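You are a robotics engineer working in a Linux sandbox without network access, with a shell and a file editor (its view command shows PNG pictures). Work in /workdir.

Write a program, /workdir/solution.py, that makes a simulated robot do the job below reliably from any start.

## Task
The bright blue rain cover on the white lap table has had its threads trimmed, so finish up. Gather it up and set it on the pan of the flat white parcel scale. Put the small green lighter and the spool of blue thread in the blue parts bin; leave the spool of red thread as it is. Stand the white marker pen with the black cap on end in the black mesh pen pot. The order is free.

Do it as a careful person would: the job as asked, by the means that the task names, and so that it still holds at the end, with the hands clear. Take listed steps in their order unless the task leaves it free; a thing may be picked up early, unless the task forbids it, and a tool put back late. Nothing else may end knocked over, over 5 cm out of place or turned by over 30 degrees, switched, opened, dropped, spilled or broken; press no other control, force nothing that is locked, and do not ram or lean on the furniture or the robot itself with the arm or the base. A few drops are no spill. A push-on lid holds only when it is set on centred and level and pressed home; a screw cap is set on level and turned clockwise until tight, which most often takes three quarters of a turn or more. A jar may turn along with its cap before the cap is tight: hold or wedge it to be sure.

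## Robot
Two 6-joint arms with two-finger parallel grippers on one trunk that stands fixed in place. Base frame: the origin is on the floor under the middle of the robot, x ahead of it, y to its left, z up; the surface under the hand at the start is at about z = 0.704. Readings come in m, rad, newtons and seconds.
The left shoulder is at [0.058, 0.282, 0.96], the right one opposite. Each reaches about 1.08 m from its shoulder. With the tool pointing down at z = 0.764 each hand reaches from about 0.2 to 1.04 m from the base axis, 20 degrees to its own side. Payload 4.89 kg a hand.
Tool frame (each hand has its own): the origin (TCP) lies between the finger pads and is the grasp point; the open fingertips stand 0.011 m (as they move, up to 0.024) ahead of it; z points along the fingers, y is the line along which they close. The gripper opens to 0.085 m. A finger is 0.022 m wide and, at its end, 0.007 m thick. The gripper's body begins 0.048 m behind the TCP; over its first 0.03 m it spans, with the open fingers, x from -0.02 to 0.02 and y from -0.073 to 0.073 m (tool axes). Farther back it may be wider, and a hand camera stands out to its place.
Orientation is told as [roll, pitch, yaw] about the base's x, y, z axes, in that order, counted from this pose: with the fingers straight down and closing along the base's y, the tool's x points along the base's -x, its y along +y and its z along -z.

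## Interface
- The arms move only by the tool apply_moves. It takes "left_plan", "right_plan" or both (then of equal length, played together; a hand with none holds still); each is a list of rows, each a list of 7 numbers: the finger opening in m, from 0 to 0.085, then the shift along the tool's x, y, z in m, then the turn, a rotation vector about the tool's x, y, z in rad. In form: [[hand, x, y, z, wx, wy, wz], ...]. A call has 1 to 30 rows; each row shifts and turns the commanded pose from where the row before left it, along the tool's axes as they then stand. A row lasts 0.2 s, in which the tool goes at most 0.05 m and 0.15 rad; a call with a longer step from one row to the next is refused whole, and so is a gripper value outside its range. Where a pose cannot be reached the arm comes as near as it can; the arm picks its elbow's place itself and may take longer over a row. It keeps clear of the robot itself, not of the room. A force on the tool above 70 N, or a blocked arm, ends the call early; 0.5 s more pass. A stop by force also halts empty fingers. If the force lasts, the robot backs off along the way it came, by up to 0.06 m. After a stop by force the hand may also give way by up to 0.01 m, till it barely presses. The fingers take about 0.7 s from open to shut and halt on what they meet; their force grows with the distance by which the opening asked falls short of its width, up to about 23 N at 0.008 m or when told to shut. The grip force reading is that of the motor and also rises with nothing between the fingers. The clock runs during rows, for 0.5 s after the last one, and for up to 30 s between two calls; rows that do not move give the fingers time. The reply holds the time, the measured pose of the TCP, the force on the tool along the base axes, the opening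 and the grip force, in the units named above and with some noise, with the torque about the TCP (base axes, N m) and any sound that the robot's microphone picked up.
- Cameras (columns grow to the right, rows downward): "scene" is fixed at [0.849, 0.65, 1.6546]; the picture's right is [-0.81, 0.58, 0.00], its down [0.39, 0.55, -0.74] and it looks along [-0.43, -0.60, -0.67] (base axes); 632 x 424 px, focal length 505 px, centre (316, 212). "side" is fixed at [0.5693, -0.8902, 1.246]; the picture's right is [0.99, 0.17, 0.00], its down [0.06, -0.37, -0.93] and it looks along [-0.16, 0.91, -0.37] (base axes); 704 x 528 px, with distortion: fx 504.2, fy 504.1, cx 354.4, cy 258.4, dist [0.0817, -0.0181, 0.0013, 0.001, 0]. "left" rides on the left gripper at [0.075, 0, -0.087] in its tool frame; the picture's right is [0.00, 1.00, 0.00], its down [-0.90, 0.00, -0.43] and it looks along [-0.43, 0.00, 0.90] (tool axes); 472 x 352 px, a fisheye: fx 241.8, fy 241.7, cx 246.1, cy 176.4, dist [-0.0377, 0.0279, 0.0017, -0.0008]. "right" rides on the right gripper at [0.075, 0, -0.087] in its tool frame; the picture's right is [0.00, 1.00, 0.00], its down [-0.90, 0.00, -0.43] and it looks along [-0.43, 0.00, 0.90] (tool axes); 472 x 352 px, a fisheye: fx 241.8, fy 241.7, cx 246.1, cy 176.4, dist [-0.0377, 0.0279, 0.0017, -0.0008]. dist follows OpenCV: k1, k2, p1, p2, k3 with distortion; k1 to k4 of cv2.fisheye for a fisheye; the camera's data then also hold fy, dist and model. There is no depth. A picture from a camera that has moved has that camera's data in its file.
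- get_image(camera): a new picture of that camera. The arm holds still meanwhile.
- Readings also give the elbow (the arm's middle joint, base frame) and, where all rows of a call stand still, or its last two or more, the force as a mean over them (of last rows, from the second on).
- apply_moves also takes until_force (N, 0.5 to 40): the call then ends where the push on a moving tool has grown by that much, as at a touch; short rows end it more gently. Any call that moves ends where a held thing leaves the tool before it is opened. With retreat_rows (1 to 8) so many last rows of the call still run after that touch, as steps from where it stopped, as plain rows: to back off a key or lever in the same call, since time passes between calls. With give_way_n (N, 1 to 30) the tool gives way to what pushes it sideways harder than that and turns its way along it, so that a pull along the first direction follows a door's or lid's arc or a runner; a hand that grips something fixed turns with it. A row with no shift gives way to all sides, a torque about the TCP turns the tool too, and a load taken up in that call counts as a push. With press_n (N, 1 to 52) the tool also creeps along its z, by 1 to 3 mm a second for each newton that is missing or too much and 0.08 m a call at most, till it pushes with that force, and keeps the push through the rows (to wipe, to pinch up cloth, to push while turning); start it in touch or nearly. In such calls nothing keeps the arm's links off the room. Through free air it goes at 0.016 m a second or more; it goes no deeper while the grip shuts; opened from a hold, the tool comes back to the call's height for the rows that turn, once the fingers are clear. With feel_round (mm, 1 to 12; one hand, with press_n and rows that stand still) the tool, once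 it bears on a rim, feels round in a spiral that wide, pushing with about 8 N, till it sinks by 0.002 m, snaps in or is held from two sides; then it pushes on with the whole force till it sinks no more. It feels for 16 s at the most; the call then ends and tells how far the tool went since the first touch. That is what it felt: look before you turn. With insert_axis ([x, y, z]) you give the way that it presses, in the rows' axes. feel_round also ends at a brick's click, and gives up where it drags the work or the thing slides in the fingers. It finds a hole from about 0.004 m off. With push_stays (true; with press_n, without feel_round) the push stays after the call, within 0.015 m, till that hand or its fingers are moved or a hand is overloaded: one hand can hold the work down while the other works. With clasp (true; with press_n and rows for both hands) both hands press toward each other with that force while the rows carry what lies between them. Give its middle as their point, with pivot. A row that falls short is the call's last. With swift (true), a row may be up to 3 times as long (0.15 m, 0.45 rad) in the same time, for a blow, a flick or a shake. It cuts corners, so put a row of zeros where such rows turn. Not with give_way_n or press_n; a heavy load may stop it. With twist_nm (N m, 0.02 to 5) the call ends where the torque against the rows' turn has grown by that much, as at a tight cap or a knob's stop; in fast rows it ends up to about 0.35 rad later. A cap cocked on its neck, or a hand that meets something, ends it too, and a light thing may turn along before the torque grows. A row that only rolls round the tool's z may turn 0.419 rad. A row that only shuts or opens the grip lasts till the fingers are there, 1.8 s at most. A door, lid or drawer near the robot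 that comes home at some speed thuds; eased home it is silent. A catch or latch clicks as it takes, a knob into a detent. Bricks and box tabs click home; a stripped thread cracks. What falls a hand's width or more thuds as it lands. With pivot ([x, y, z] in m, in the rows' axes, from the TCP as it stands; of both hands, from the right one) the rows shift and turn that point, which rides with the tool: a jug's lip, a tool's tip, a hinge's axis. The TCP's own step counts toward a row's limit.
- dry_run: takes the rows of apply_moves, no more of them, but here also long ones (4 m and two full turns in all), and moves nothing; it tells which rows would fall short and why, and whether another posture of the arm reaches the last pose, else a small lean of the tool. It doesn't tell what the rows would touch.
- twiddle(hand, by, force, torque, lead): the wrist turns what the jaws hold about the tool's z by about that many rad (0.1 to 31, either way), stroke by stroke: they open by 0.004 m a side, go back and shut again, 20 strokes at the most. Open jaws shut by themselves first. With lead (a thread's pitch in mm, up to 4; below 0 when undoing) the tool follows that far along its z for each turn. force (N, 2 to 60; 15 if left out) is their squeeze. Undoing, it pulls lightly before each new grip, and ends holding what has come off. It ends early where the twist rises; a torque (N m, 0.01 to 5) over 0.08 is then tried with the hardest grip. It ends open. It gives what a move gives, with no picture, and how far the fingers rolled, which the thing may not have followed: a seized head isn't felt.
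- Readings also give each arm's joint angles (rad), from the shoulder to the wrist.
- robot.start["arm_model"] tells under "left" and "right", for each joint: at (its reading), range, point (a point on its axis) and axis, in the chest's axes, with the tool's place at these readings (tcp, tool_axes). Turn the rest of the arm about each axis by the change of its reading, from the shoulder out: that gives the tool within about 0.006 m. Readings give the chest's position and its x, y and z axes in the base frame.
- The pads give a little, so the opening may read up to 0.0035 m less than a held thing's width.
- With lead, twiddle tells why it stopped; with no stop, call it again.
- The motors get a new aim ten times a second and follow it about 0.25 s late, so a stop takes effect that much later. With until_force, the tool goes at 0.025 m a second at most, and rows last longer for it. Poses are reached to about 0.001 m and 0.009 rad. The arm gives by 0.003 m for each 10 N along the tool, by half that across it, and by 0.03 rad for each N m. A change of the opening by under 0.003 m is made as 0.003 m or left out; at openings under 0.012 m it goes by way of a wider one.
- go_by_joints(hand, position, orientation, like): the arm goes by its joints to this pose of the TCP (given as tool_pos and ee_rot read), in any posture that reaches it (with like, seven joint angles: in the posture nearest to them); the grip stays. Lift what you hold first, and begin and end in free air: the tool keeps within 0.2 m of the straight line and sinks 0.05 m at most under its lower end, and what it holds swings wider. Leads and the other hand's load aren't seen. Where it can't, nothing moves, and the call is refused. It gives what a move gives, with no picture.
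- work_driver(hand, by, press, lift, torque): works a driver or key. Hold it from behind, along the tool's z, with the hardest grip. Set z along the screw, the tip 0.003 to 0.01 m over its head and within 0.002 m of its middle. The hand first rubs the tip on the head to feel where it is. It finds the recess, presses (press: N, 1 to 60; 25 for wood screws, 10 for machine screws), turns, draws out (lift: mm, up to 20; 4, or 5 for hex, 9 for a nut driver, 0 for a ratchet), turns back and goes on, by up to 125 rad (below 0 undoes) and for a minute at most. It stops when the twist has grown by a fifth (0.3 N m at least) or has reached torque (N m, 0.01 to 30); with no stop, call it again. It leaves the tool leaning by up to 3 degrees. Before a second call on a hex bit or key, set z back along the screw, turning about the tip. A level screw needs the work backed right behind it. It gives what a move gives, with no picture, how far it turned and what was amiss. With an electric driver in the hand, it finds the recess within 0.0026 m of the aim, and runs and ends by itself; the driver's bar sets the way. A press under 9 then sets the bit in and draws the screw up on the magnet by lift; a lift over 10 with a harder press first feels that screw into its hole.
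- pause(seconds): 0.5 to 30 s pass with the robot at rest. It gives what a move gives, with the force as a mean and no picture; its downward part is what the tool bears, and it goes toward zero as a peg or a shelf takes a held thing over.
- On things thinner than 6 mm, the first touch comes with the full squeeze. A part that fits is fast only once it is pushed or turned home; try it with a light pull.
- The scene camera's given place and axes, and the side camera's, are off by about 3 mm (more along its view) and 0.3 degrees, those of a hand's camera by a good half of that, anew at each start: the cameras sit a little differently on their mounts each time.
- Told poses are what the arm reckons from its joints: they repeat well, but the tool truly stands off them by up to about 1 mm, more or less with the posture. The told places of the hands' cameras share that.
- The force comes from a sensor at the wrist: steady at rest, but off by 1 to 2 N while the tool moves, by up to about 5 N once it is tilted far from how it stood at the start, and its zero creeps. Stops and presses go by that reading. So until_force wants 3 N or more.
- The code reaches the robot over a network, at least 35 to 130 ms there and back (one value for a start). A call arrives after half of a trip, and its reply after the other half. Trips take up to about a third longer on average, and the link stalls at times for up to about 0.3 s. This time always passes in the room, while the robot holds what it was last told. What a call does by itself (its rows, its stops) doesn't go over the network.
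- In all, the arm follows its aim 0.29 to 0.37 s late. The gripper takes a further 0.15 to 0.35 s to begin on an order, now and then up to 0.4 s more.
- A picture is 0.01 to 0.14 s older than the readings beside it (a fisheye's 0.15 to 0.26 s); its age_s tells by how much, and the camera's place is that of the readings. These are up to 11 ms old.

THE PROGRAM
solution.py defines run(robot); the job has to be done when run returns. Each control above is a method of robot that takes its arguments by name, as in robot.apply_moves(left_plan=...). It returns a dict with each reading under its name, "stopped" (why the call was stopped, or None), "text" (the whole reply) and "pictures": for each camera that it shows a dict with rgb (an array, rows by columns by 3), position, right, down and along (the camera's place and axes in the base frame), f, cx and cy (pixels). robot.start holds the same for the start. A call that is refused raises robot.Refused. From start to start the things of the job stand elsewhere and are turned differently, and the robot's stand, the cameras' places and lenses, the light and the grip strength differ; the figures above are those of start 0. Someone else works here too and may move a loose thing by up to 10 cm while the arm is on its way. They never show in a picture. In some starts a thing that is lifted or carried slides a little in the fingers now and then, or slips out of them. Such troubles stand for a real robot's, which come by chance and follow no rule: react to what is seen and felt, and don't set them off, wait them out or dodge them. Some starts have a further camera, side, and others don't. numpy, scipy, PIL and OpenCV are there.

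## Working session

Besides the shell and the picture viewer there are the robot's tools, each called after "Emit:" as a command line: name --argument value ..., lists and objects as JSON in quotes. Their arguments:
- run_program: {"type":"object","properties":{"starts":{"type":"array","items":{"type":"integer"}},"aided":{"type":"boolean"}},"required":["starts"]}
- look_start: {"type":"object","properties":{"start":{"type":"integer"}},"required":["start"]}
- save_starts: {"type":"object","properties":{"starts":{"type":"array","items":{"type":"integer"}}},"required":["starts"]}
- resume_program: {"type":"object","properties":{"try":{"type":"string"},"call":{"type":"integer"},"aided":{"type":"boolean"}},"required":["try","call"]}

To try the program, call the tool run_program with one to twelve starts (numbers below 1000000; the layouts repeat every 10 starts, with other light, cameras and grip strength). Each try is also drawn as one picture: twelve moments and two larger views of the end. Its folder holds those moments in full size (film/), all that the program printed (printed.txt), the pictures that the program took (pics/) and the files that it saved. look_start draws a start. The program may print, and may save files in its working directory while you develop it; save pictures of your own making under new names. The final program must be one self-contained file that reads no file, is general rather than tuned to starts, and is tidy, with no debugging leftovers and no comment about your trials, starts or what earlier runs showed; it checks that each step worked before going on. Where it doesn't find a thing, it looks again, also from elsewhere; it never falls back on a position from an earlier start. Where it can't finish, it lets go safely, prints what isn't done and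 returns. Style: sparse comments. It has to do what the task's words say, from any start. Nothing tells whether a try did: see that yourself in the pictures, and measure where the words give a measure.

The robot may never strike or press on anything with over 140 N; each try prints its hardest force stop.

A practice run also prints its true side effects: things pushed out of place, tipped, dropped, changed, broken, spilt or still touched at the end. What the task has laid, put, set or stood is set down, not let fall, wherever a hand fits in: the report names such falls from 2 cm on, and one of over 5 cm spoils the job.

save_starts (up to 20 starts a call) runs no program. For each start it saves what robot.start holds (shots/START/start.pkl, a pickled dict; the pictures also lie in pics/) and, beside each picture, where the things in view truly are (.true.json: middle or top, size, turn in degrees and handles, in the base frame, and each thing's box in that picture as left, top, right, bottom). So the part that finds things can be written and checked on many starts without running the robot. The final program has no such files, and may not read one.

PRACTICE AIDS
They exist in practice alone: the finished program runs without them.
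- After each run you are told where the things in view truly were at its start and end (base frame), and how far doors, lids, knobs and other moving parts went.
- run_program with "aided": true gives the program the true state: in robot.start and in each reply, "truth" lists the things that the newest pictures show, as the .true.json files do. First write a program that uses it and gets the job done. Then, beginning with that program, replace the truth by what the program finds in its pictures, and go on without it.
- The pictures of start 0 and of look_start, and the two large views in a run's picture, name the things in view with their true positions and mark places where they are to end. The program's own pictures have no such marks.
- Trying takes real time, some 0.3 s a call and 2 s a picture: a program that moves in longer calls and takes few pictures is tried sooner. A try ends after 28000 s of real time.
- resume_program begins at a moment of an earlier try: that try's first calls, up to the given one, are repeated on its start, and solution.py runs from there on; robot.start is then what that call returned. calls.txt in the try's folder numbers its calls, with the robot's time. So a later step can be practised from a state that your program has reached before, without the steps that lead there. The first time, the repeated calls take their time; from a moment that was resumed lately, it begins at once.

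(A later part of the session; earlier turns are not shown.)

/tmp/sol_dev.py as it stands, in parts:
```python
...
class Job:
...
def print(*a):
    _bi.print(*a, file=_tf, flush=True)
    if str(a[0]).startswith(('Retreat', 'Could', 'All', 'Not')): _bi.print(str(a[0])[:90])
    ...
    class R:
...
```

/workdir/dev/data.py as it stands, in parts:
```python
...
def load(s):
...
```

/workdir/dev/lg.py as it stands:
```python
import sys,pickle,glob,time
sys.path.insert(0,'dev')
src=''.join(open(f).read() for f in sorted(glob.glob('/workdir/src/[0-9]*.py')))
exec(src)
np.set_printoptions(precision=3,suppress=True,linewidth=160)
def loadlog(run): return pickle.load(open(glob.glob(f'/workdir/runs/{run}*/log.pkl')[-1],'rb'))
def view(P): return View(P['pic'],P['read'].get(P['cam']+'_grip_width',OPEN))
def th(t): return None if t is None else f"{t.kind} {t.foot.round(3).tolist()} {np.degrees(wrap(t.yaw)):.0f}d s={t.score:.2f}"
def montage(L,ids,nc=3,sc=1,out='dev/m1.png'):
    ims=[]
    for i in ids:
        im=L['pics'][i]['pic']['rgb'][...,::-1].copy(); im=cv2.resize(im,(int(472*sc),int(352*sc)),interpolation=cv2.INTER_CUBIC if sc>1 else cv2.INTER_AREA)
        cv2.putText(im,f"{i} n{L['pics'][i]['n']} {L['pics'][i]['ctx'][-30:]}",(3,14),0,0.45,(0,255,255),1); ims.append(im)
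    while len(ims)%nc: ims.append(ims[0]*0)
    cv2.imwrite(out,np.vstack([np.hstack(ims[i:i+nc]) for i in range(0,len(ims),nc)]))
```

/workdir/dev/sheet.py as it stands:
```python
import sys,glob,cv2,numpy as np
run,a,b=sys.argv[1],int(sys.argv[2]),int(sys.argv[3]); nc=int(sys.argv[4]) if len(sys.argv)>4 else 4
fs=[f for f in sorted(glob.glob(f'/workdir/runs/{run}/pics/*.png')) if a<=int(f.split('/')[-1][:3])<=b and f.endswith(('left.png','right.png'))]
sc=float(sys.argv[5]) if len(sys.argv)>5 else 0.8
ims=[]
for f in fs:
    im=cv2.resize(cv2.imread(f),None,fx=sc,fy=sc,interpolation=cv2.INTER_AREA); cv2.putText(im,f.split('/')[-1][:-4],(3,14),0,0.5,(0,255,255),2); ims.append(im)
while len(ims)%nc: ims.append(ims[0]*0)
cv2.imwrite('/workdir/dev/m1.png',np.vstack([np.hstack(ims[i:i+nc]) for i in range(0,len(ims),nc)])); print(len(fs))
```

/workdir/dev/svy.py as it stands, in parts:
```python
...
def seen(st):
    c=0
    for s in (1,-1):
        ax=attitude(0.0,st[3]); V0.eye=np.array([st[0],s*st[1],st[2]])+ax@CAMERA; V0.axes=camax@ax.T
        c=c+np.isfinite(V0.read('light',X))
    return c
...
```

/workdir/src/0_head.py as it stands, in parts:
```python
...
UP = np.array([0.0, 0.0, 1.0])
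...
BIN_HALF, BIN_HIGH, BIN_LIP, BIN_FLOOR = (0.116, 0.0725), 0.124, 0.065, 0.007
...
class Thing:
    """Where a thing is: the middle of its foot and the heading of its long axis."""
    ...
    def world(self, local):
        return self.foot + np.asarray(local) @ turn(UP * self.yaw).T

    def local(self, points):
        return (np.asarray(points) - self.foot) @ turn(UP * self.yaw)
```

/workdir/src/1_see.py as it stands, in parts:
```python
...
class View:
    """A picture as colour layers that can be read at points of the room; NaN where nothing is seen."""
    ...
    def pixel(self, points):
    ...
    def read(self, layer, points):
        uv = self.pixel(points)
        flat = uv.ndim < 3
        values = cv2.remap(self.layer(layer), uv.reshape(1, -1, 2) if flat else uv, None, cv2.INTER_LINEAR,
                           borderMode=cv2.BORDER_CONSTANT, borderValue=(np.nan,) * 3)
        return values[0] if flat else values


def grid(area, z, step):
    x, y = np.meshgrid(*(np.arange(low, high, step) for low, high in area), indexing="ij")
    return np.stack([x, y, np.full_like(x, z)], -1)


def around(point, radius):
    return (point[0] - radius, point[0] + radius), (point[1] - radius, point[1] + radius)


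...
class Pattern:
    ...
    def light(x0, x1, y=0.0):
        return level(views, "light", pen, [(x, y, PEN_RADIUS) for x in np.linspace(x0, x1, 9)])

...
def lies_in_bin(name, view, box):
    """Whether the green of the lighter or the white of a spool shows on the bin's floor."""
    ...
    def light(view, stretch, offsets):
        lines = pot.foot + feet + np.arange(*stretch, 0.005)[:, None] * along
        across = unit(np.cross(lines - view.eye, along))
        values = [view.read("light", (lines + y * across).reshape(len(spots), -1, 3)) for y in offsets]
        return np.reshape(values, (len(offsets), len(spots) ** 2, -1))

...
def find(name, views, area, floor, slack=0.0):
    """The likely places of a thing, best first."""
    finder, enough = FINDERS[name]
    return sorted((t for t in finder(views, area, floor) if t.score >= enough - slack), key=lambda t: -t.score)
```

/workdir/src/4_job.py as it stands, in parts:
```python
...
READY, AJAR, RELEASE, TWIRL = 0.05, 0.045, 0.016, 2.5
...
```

View /workdir/dev/m2.png

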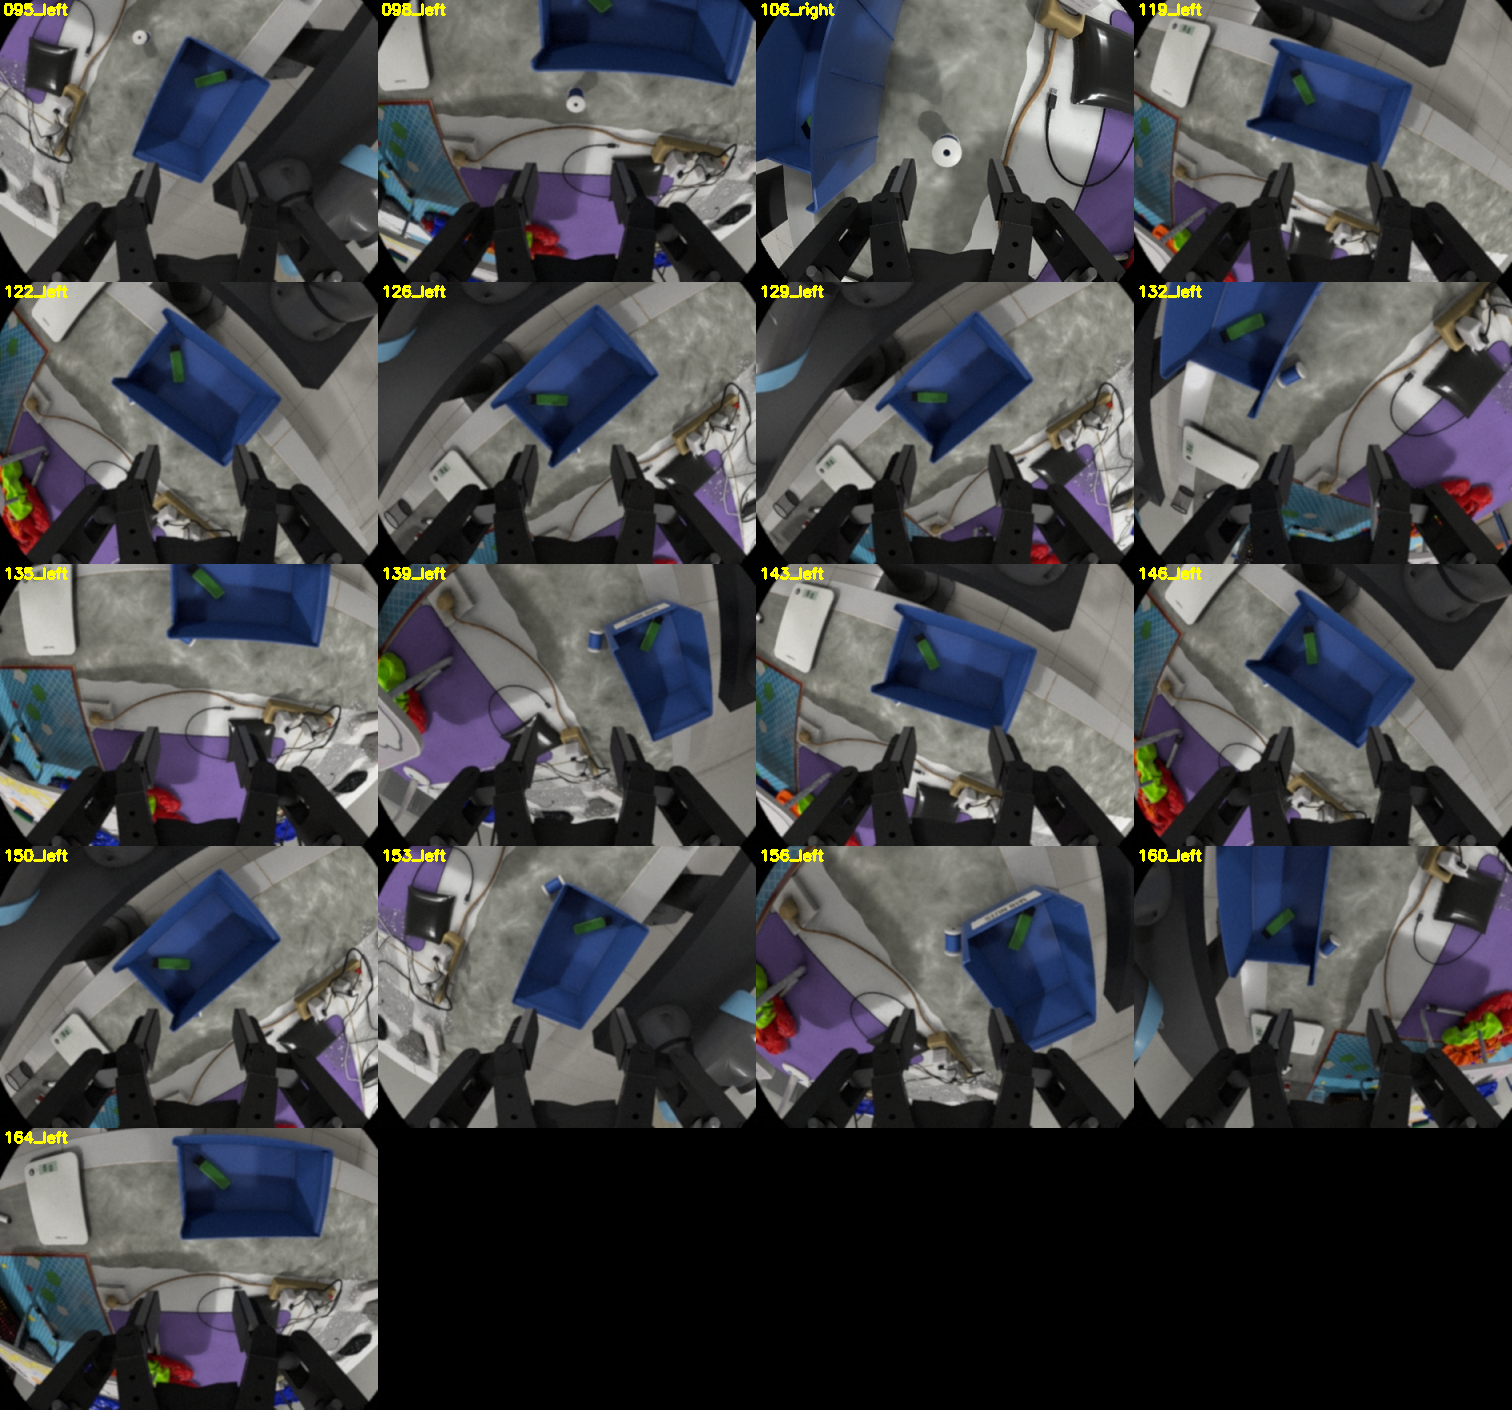

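View /workdir/dev/m1.png

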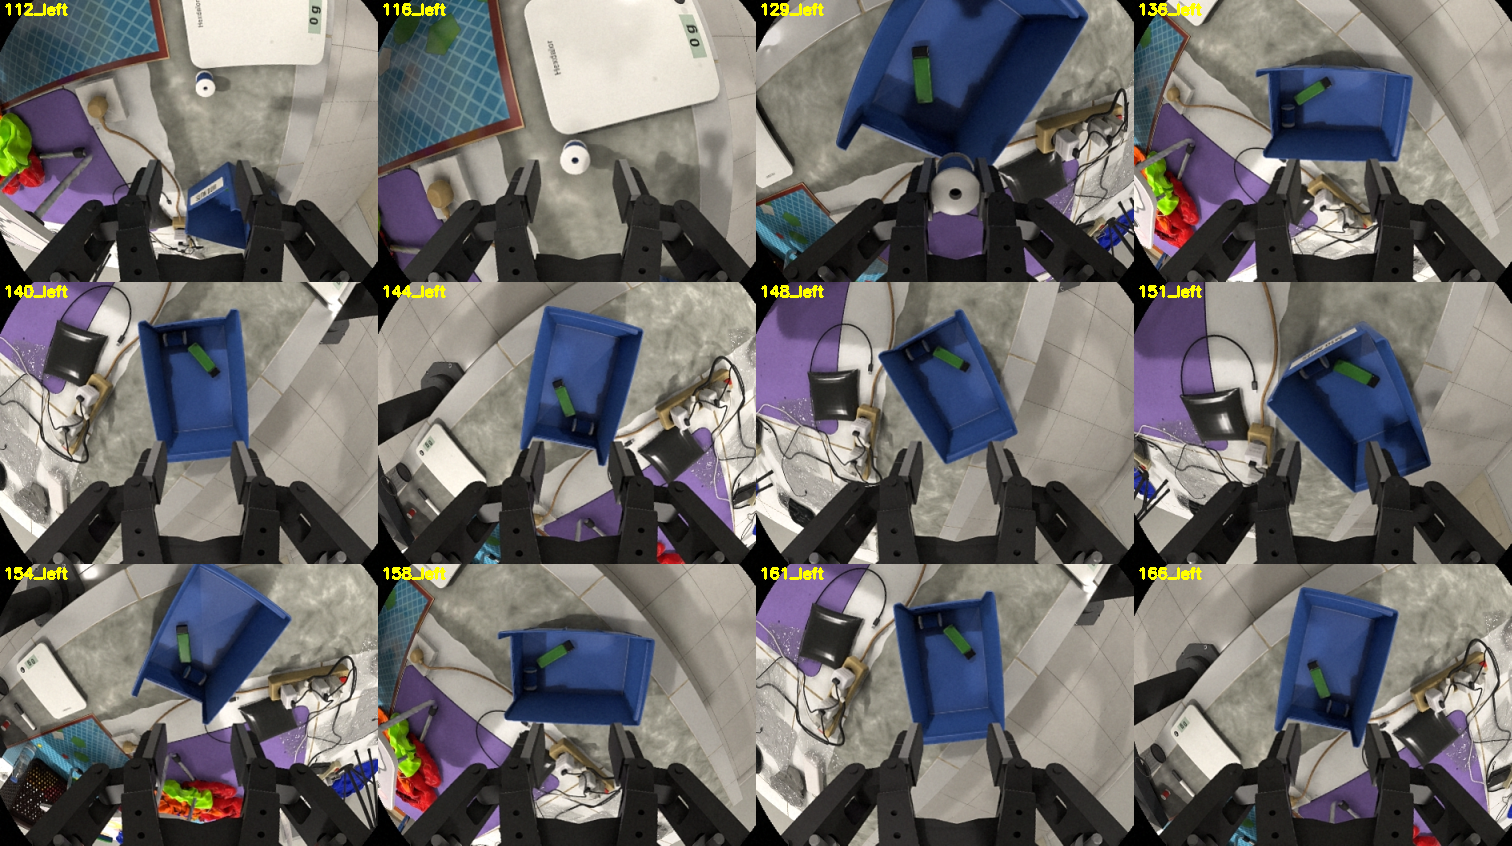

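```bash
cd /workdir && python dev/sheet.py 018_start178 313 480 7 0.5; cat dev/mj.py; cat dev/hook.py; cat build.sh; cat dev/ib.py | head -40
```

```text
46
exec(open('/workdir/dev/lg.py').read())
import os
class FakeRobot:
    class Refused(Exception): pass
    def __init__(s,start): s.start=start
    def dry_run(s,**k): return {'text':'ok'}
NM={'marker pen':'marker','pen pot':'pot','parts bin':'bin','parcel scale':'scale','thread lighter':'lighter'}
def mkjob(run):
    L=loadlog(run); J=Job(FakeRobot(L['start'])); fn=f'/tmp/room_{run}.pkl'
    if not os.path.exists(fn): pickle.dump(Room([view(P) for P in L['pics'][:30]]).__dict__,open(fn,'wb'))
    J.room=Room.__new__(Room); J.room.__dict__=pickle.load(open(fn,'rb'))
    for P in [{'truth':[L['truth']['parcel scale']]}]+L['pics'][:30]:
        for t in P['truth']:
            k=NM.get(t['name']) or {'thread spool':'red spool' if t['centre'][1]<-0.17 else 'spool'}.get(t['name']) if 'centre' in t else None
            if k: J.room.things[k]=Thing(k.split()[-1],at_height(t['centre'],0.7),np.radians(t.get('yaw',0))+{'scale':np.pi/2,'bin':-np.pi/2}.get(k,0))
    return L,J


# ---- dev hook
import pickle as _pk, time as _tm
_run0 = run
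import builtins as _bi
_tf = open('trace.txt', 'w')
def print(*a):
    _bi.print(*a, file=_tf, flush=True)
    if str(a[0]).startswith(('Retreat', 'Could', 'All', 'Not')): _bi.print(str(a[0])[:90])
def run(robot):
    LOG = {'pics': [], 'start': robot.start, 'truth': {}}
    st = {'last': robot.start, 'n': 0, 'ctx': ''}
    def brief(o, names=('marker pen', 'thread lighter', 'thread spool', 'pen pot', 'parts bin', 'bright blue rain cover')):
        for t in o.get('truth') or []:
            k = t['name'] + ('R' if t['name'] == 'thread spool' and t['centre'][1] < -0.17 else '')
            old = LOG['truth'].get(k); LOG['truth'][k] = t
            if old and k in names and 'centre' in t and np.linalg.norm(np.subtract(t['centre'], old['centre'])) > 0.004 and t['centre'][2] < 0.77:
                print(f"   [{st['n']}] TRUE {k}: {old['centre']} -> {t['centre']} tilt {t.get('tilt')}")
    def inhand(o):
        J = st.get('job')
        if not J or 'left_tool_pos' not in o: return
        for a in J.arms:
            if not len(a.load): st[a.name] = None; continue
            nm = {'lighter': 'thread lighter', 'spool': 'thread spool', 'marker': 'marker pen'}[J.taken]
            p = np.array(o[a.name + '_tool_pos']); ax = Rotation.from_euler('xyz', o[a.name + '_ee_rot']).as_matrix() @ TOOL_DOWN
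            for t in o.get('truth') or []:
                if t['name'] == nm and np.linalg.norm(t['centre'] - p) < 0.09 and o[a.name + '_grip_width'] > 0.008 and a.order == 0:
                    c = (t['centre'] - p) @ ax; old = st.get(a.name); old = a.load[:, :3].mean(0) if old is None else old
                    if np.linalg.norm(c - old) > (0.003 if st.get(a.name) is not None else 0.012): print(f"   [{st['n']}] INHAND {nm} {old.round(3)} -> {c.round(3)} {st['ctx'][-20:]}")
                    st[a.name] = c
    j0 = Job.__init__
    def j1(s, r): j0(s, r); st['job'] = s
    Job.__init__ = j1
    class R:
        start = robot.start; Refused = robot.Refused
        def __getattr__(s, n):
            def f(**k):
                o = getattr(robot, n)(**k); st['n'] += 1; brief(o); inhand(o)
                if n == 'get_image':
                    c = k['camera']; L = st['last']
                    LOG['pics'].append(dict(n=st['n'], cam=c, pic=o['pictures'][c], truth=o.get('truth'), ctx=st['ctx'], read={a: b for a, b in L.items() if a.startswith(('left_', 'right_'))}))
                elif n == 'dry_run':
                    if 'fall short' in o['text']: print(f"   [{st['n']}] dry:", o['text'][:170])
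                else:
                    st['last'] = o
                    if o['stopped']:
                        h = 'left' if 'left_plan' in k else 'right'
                        print(f"   [{st['n']}] t={o['time']} stop:", o['stopped'][:75], o[h + '_tool_pos'], o[h + '_wrist_force'], o[h + '_grip_width'])
                return o
            return f
    def wrapm(cls, name, show):
        f0 = getattr(cls, name)
        def f(self, *a, **k):
            old = st['ctx']; st['ctx'] = old + '/' + name + ''.join(':' + x for x in a if isinstance(x, str))
            try:
                r = f0(self, *a, **k)
                if show: print(f"[{st['n']}] t={st['last']['time']} {st['ctx']}", show(self, a, r))
                return r
            finally: st['ctx'] = old
        setattr(cls, name, f)
    th = lambda t: None if t is None else f"{t.kind} {t.foot.round(3).tolist()} {np.degrees(wrap(t.yaw)):.0f}d s={t.score:.2f}"
    wrapm(Job, 'survey', lambda s, a, r: f"floor {s.room.floor:.4f} shelf {s.room.shelf:.4f}\n" + '\n'.join(f'      {n}: {th(t)}' for n, t in s.room.things.items()))
    wrapm(Job, 'spot', lambda s, a, r: th(r))
    def fw(s, a, r):
        c = [x[0] for x in a[0] if x[2] is r[1]]
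        return f"{r[0].name} p={r[1].round(3).tolist()} z={r[2][:,2].round(2).tolist()} x={r[2][:,0].round(2).tolist()} cost={min(c):.1f}"
    wrapm(Job, 'first_workable', fw)
    for n in ('put_in_bin', 'stand_marker', 'weigh_cover', 'locate', 'refresh', 'recover', 'pinch_cover'): wrapm(Job, n, None)
    wrapm(Job, 'approach', lambda s, a, r: th(r[3]))
    wrapm(Job, 'pick', lambda s, a, r: f"w={r[0].opening}")
    wrapm(Job, 'find_cover', lambda s, a, r: None if r is None else f"{r.mean(0).round(3).tolist()} n={len(r)}")
    for n in ('is_in_bin', 'marker_stands', 'cover_on_pan'): wrapm(Job, n, lambda s, a, r: r)
    lg0 = Job.let_go
    def lg1(s, arm, o):
        if 'truth' in robot.start: arm.picture()
        return lg0(s, arm, o)
    Job.let_go = lg1
    wrapm(Job, 'let_go', lambda s, a, r: a[0].pose[0].tolist())
    if 'HOOK' in globals(): HOOK(wrapm, st, LOG)
    try: _run0(R())
    finally: _pk.dump(LOG, open('log.pkl', 'wb'))
#!/bin/bash
# ./build.sh [dev [extra files]] : src/*.py -> solution.py
cd /workdir; cat src/[0-9]*.py > solution.py
if [ "$1" = dev ]; then shift; cat dev/hook.py "$@" >> solution.py; fi
python3 -m py_compile solution.py && wc -l solution.py
exec(open('/workdir/dev/lg.py').read())
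ims=[]
def area(name,view,box):
    points = box.world(grid([(0.012 - h, h - 0.012) for h in BIN_HALF], BIN_FLOOR + 0.015, 0.002))
    share = (BIN_HIGH - BIN_FLOOR - 0.015) / (view.eye[2] - points[..., 2:])
    in_sight = (np.abs(box.local(points + share * (view.eye - points))[..., :2]) < np.array(BIN_HALF) - 0.004).all(-1)
    if name == "lighter": shown = view.read("green", points) > 0.4
    else:
        light = view.read("light", points)
        shown = (view.read("pale", points) > 0.5) & (light > middle(light.ravel()) + 0.35)
    return round((shown & in_sight).sum() * 0.04,1)
for s in sys.argv[1:]:
    L=loadlog(s); out=[]
    for P in L['pics']:
        if 'is_in_bin' in P['ctx']:
            V=view(P); t=[t for t in P['truth'] if t['name']=='parts bin'][0]
            box=find('bin',[V],around(t['centre'],0.3),0.7)[0]
            out.append(f"{P['ctx'].split(':')[1][:5]} L{area('lighter',V,box)} S{area('spool',V,box)}")
            u,v=V.pixel(box.foot).astype(int); im=cv2.resize(cv2.getRectSubPix(P['pic']['rgb'][...,::-1].copy(),(170,170),(float(u),float(v))),(170,170)); cv2.putText(im,s[-3:],(3,14),0,0.5,(0,255,255),1); ims.append(im)
    print(s,out)
while len(ims)%8: ims.append(ims[0]*0)
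cv2.imwrite('dev/m1.png',np.vstack([np.hstack(ims[i:i+8]) for i in range(0,len(ims),8)]))
```

View /workdir/dev/m1.png

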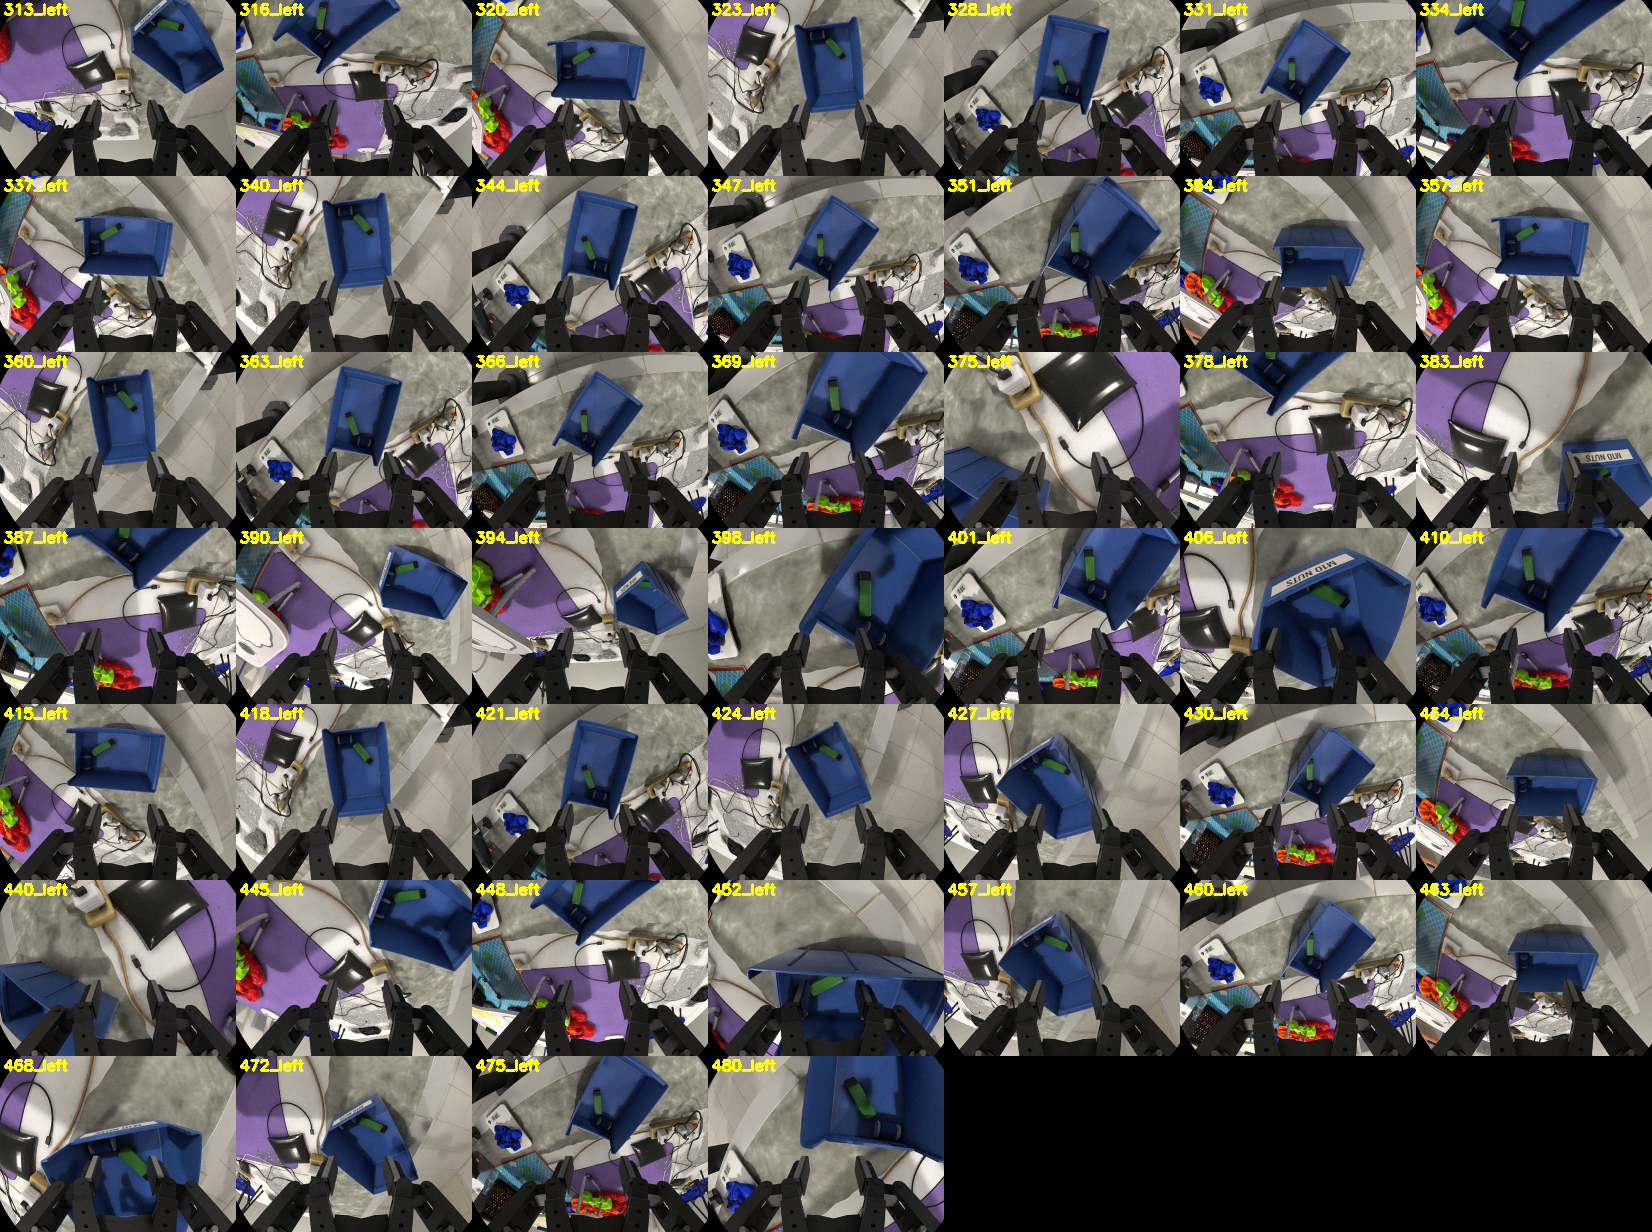

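```bash
cd /workdir && cat > dev/pl.py <<'E'
exec(open('/workdir/dev/lg.py').read())
import json
from PIL import Image
def pics(run,a=0,b=999):
    out=[]
    for f in sorted(glob.glob(f'/workdir/runs/{run}/pics/*.png')):
        n=int(f.split('/')[-1][:3])
        if a<=n<=b and n>0 and f.endswith(('left.png','right.png')):
            p=json.load(open(f[:-3]+'json')); p['rgb']=np.array(Image.open(f).convert('RGB')); p['n']=n; out.append(p)
    return out
def crop(v,pt,half=40,size=160,text=''):
    u,w=v.pixel(np.array(pt,float)); im=cv2.resize(cv2.getRectSubPix(v.pic['rgb'][...,::-1].copy(),(2*half,2*half),(float(u),float(w))),(size,size),interpolation=cv2.INTER_CUBIC)
    cv2.putText(im,text,(2,12),0,0.4,(0,255,255),1); return im
def sheet(ims,nc=8,out='/workdir/dev/m1.png'):
    ims=list(ims)
    while len(ims)%nc: ims.append(ims[0]*0)
    cv2.imwrite(out,np.vstack([np.hstack(ims[i:i+nc]) for i in range(0,len(ims),nc)]))
E
cat > dev/t31.py <<'E'
exec(open('/workdir/dev/pl.py').read())
ims=[]
for run,a,b,near in (('018_start178',136,540,(0.9,0.2)),('018_start171',119,170,(0.43,0.3)),('018_start171',218,236,(0.43,0.3)),('018_start171',338,348,(0.43,0.3)),('018_start171',400,480,(0.43,0.3))):
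    for p in pics(run,a,b):
        v=View(p,READY)
        if np.linalg.norm(v.eye-[*near,0.7])>0.5: continue
        for t in find('spool',[v],around(near,0.22),0.7)[:1]:
            print(run[-3:],p['n'],th(t)); ims.append(crop(v,t.foot+0.02*UP,text=f"{run[-3:]} {p['n']} {t.kind[:2]} {t.score:.2f}"))
sheet(ims,10)
E
time python dev/t31.py
```

```text
178 136 spool [0.987, 0.223, 0.7] 0d s=0.56
178 140 spool [0.802, 0.234, 0.7] 0d s=0.55
178 154 spool [0.889, 0.199, 0.7] 0d s=0.57
178 158 spool [0.987, 0.226, 0.7] 0d s=0.57
178 297 spool [0.985, 0.222, 0.7] 0d s=0.55
178 300 spool [1.017, 0.208, 0.7] 0d s=0.56
178 316 spool [0.961, 0.178, 0.7] 0d s=0.55
178 328 spool [0.893, 0.195, 0.7] 0d s=0.55
178 344 spool [0.806, 0.245, 0.7] 0d s=0.56
178 351 spool [0.884, 0.202, 0.7] 0d s=0.55
178 354 spool [0.847, 0.193, 0.7] 0d s=0.60
178 360 spool [0.802, 0.233, 0.7] 0d s=0.56
178 369 spool [1.002, 0.148, 0.7] 0d s=0.65
178 378 lying spool [0.936, 0.103, 0.7] 95d s=0.61
178 394 spool [0.808, 0.167, 0.7] 0d s=0.59
178 401 spool [1.016, 0.133, 0.7] 0d s=0.67
178 410 spool [0.808, 0.252, 0.7] 0d s=0.61
178 421 spool [0.894, 0.198, 0.7] 0d s=0.57
178 430 spool [1.014, 0.217, 0.7] 0d s=0.60
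178 448 spool [0.809, 0.247, 0.7] 0d s=0.61
178 452 lying spool [0.819, 0.092, 0.7] 95d s=0.64
178 460 spool [1.013, 0.216, 0.7] 0d s=0.59
178 463 spool [0.85, 0.197, 0.7] 0d s=0.60
178 475 spool [0.802, 0.148, 0.7] 0d s=0.56
178 488 spool [0.89, 0.199, 0.7] 0d s=0.56
178 492 spool [0.887, 0.196, 0.7] 0d s=0.59
178 505 spool [1.018, 0.208, 0.7] 0d s=0.56
178 515 spool [0.978, 0.214, 0.7] 0d s=0.55
178 522 spool [0.98, 0.214, 0.7] 0d s=0.57
178 529 spool [0.803, 0.237, 0.7] 0d s=0.57
178 533 spool [0.894, 0.198, 0.7] 0d s=0.56
171 139 lying spool [0.435, 0.308, 0.7] 71d s=0.75
real	0m47.597s
user	0m46.348s
sys	0m0.211s
```

View /workdir/dev/m1.png

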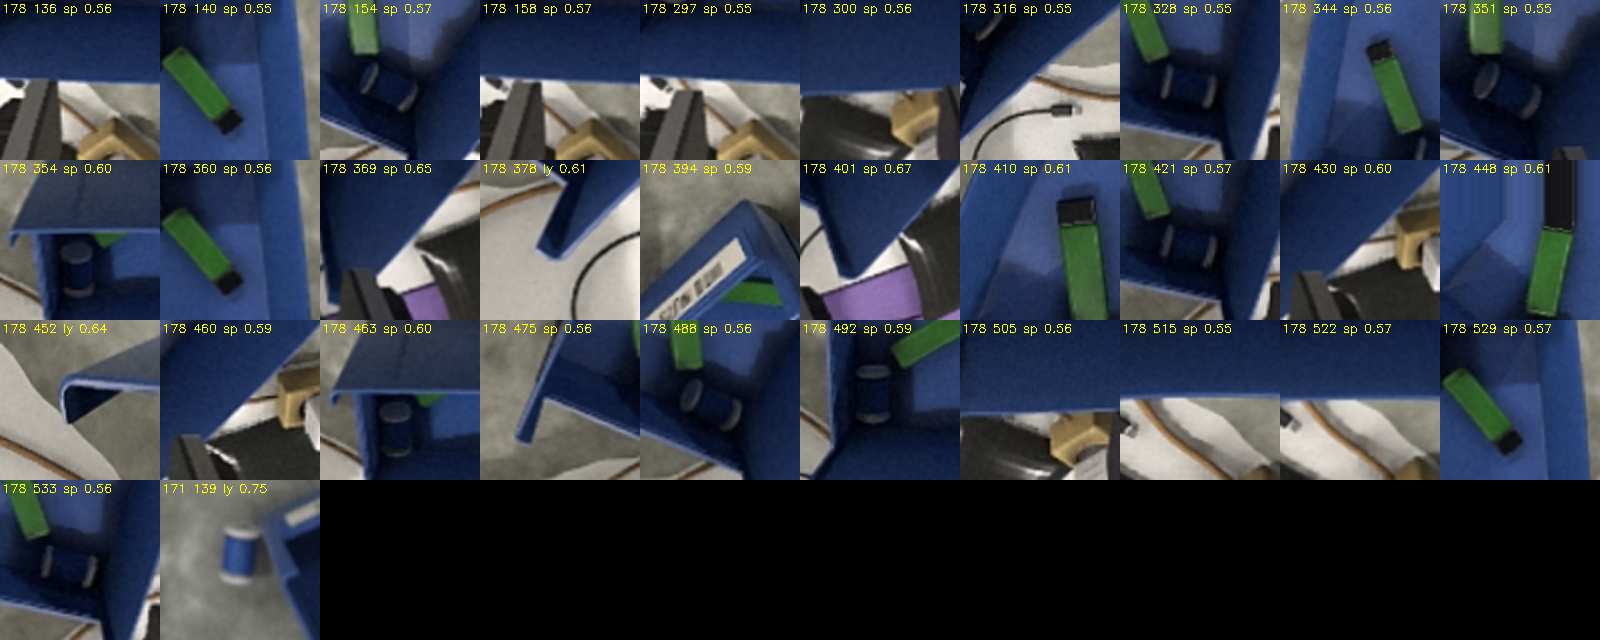

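```bash
cd /workdir && ls runs | sed 's/_start.*//' | uniq -c | tr '\n' ' '; cat > dev/mkbin.py <<'E'
exec(open('/workdir/dev/pl.py').read())
B={0:(0.324,0.344),1:(0.326,0.391),2:(0.295,0.328),3:(0.335,0.388),4:(0.873,0.337),5:(0.819,0.406),6:(0.333,0.387),7:(0.934,0.401),8:(0.856,0.279),9:(0.798,0.347)}
D=[]
for d in sorted(glob.glob('/workdir/runs/01[3-9]_start*')):
    run=d.split('/')[-1]; s=int(run.split('start')[1]); x,y=B[s%10]; seq=[]
    for p in pics(run,53):
        dd=np.array([x,y,0.73])-p['position']
        if not 0.35<np.linalg.norm(dd)<0.43 or dd@p['along']/np.linalg.norm(dd)<0.95: continue
        v=View(p,READY); b=find('bin',[v],around((x,y),0.3),0.7)
        if not b or np.linalg.norm(b[0].local(v.eye)[:2])>0.13: continue
        seq.append((run,p,b[0].foot,b[0].yaw,bool(lies_in_bin('spool',v,b[0]))))
        if len(seq)>=(14 if s in(171,178) else 7): break
    D+=seq; print(run,''.join('+' if q[-1] else '.' for q in seq),[q[1]['n'] for q in seq],flush=True)
pickle.dump(D,open('/tmp/bin.pkl','wb'))
E
time python dev/mkbin.py
```

```text
      1 002       1 003       1 004      10 005       1 006      10 007       4 008       9 009      10 010       1 011      10 012       1 013       6 014      10 015      10 016      10 017      10 018 013_start123  []
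014_start130  []
014_start132  []
014_start134  []
014_start137  []
014_start138  []
014_start139  []
015_start140 ...+ [55, 91, 95, 130]
015_start141 ...+ [56, 93, 97, 133]
015_start142 .+ [101, 137]
015_start143 ....... [55, 79, 83, 86, 90, 124, 127]
015_start144 ...+ [55, 87, 90, 121]
015_start145 ....... [55, 87, 90, 109, 112, 116, 119]
015_start146 ...+ [55, 93, 97, 131]
015_start147 ..+ [55, 87, 119]
015_start148 ...+ [55, 86, 89, 120]
015_start149 ....... [55, 79, 82, 86, 89, 127, 131]
016_start150 ....... [55, 78, 82, 85, 89, 123, 126]
016_start151 ..+ [56, 91, 129]
016_start152 .+ [92, 132]
016_start153 ...+ [55, 91, 95, 129]
016_start154 ...+ [55, 86, 89, 118]
016_start155 ...+ [56, 88, 91, 121]
016_start156  []
016_start157 .+ [86, 119]
016_start158 ....+ [55, 74, 105, 108, 138]
016_start159 ....... [56, 82, 85, 89, 92, 116, 119]
017_start160 ...++++ [55, 90, 94, 128, 131, 135, 138]
017_start161 ...+ [56, 98, 102, 136]
017_start162 .++++++ [92, 131, 134, 138, 149, 152, 155]
017_start163 ...++++ [55, 91, 95, 129, 132, 136, 139]
017_start164 ...++++ [55, 88, 91, 121, 124, 128, 131]
017_start165 ...+ [55, 95, 99, 128]
017_start166 ...++++ [55, 92, 96, 129, 132, 136, 139]
017_start167 .+ [86, 119]
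017_start168 ...++++ [55, 86, 89, 120, 123, 127, 130]
017_start169 ...+++ [55, 86, 89, 119, 122, 126]
018_start170 ....... [55, 78, 82, 85, 89, 123, 126]
018_start171 ............. [91, 119, 122, 126, 129, 143, 146, 150, 229, 232, 235, 422, 468]
018_start172 ....... [86, 89, 93, 96, 130, 133, 154]
018_start173 ....... [55, 79, 83, 86, 90, 124, 127]
018_start174 ....... [55, 77, 80, 84, 87, 124, 128]
018_start175 ...+ [55, 87, 90, 120]
018_start176 ...+ [55, 87, 90, 123]
018_start177 .+ [86, 119]
018_start178 .............. [55, 80, 84, 108, 136, 140, 144, 148, 158, 161, 166, 297, 320, 323]
018_start179 ....... [55, 86, 89, 114, 117, 121, 124]
real	1m27.796s
user	1m19.863s
sys	0m14.436s
```

```bash
cd /workdir && sed -i 's/if len(seq)>=(14 if s in(171,178) else 7): break/if len(seq)>=20 or sum(q[-1] for q in seq)>=3: break/; s/01\[3-9\]_start/01[5-8]_start/' dev/mkbin.py && python dev/mkbin.py | awk '{print $1,$2}' | tr '\n' ';' ; cat > dev/t32.py <<'E'
exec(open('/workdir/dev/pl.py').read())
D=pickle.load(open('/tmp/bin.pkl','rb')); seen=set(); R=[]
for run,p,foot,yaw,old in D:
    if old or (run.endswith('178') and p['n']>=136): seen.add(run)
    v=View(p,READY); box=Thing('bin',foot,yaw)
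    points = box.world(grid([(0.012 - h, h - 0.012) for h in BIN_HALF], BIN_FLOOR + 0.015, 0.002))
    share = (BIN_HIGH - BIN_FLOOR - 0.015) / (v.eye[2] - points[..., 2:])
    ins = (np.abs(box.local(points + share * (v.eye - points))[..., :2]) < np.array(BIN_HALF) - 0.004).all(-1)
    c=v.read('colour',points); c[~ins]=np.nan
    r=c[...,0].copy(); rb=c[...,0]-c[...,2]; rg=c[...,0]-c[...,1]; light=v.read('light',points); light[~ins]=np.nan
    med=lambda a,n: ndimage.median_filter(np.where(np.isfinite(a),a,np.nanmedian(a)),n)
    f=[]
    for a,b in ((0.3,-0.35),(0.4,-0.35),(0.5,-0.35),(0.4,-0.25),(0.5,-0.25),(0.6,-0.3)):
        f.append(int(((r-med(r,21)>a)&(rb>b)&(np.abs(rg)<0.2)).sum()))
    R.append((run in seen,run[-3:],p['n'],f,crop(v,box.foot,75,150,f"{run[-3:]} {p['n']} {f[1]}")))
for lab in (True,False):
    F=np.array([r[3] for r in R if r[0]==lab]); print('\n',lab,len(F)); print(np.percentile(F,[0,5,25,50,75,95,100],axis=0))
pos=sorted((r for r in R if r[0]),key=lambda r:r[3][1])[:20]; neg=sorted((r for r in R if not r[0]),key=lambda r:-r[3][1])[:20]
sheet([r[4] for r in pos+neg],10)
E
python dev/t32.py
```

```text
015_start140 ...+;015_start141 ...+;015_start142 .+;015_start143 .......+;015_start144 ...+;015_start145 .......+;015_start146 ...+;015_start147 ..+;015_start148 ...+;015_start149 .......+;016_start150 .......+;016_start151 ..+;016_start152 .+;016_start153 ...+;016_start154 ...+;016_start155 ...+;016_start156 [];016_start157 .+;016_start158 ....+;016_start159 .............+++;017_start160 ...+++;017_start161 ...+;017_start162 .+++;017_start163 ...+++;017_start164 ...+++;017_start165 ...+;017_start166 ...+++;017_start167 .+;017_start168 ...+++;017_start169 ...+++;018_start170 .......+;018_start171 .............;018_start172 .........+;018_start173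 .......+;018_start174 .......+;018_start175 ...+;018_start176 ...+;018_start177 .+;018_start178 ....................;018_start179 ...........+;
 True 69
[[ 34.   32.   32.   13.   12.   19. ]
 [ 43.8  43.2  42.6  20.   19.2  30. ]
 [ 90.   89.   84.   69.   69.   76. ]
 [203.  200.  197.  186.  183.  188. ]
 [216.  212.  206.  193.  192.  196. ]
 [231.2 226.2 220.2 204.  200.2 201.8]
 [250.  237.  226.  211.  205.  205. ]]

 False 167
[[ 0.   0.   0.   0.   0.   0. ]
 [ 0.   0.   0.   0.   0.   0. ]
 [ 0.   0.   0.   0.   0.   0. ]
 [ 0.   0.   0.   0.   0.   0. ]
 [ 0.   0.   0.   0.   0.   0. ]
 [ 0.7  0.   0.   0.   0.   0. ]
 [21.  13.   6.   9.   4.   5. ]]
```

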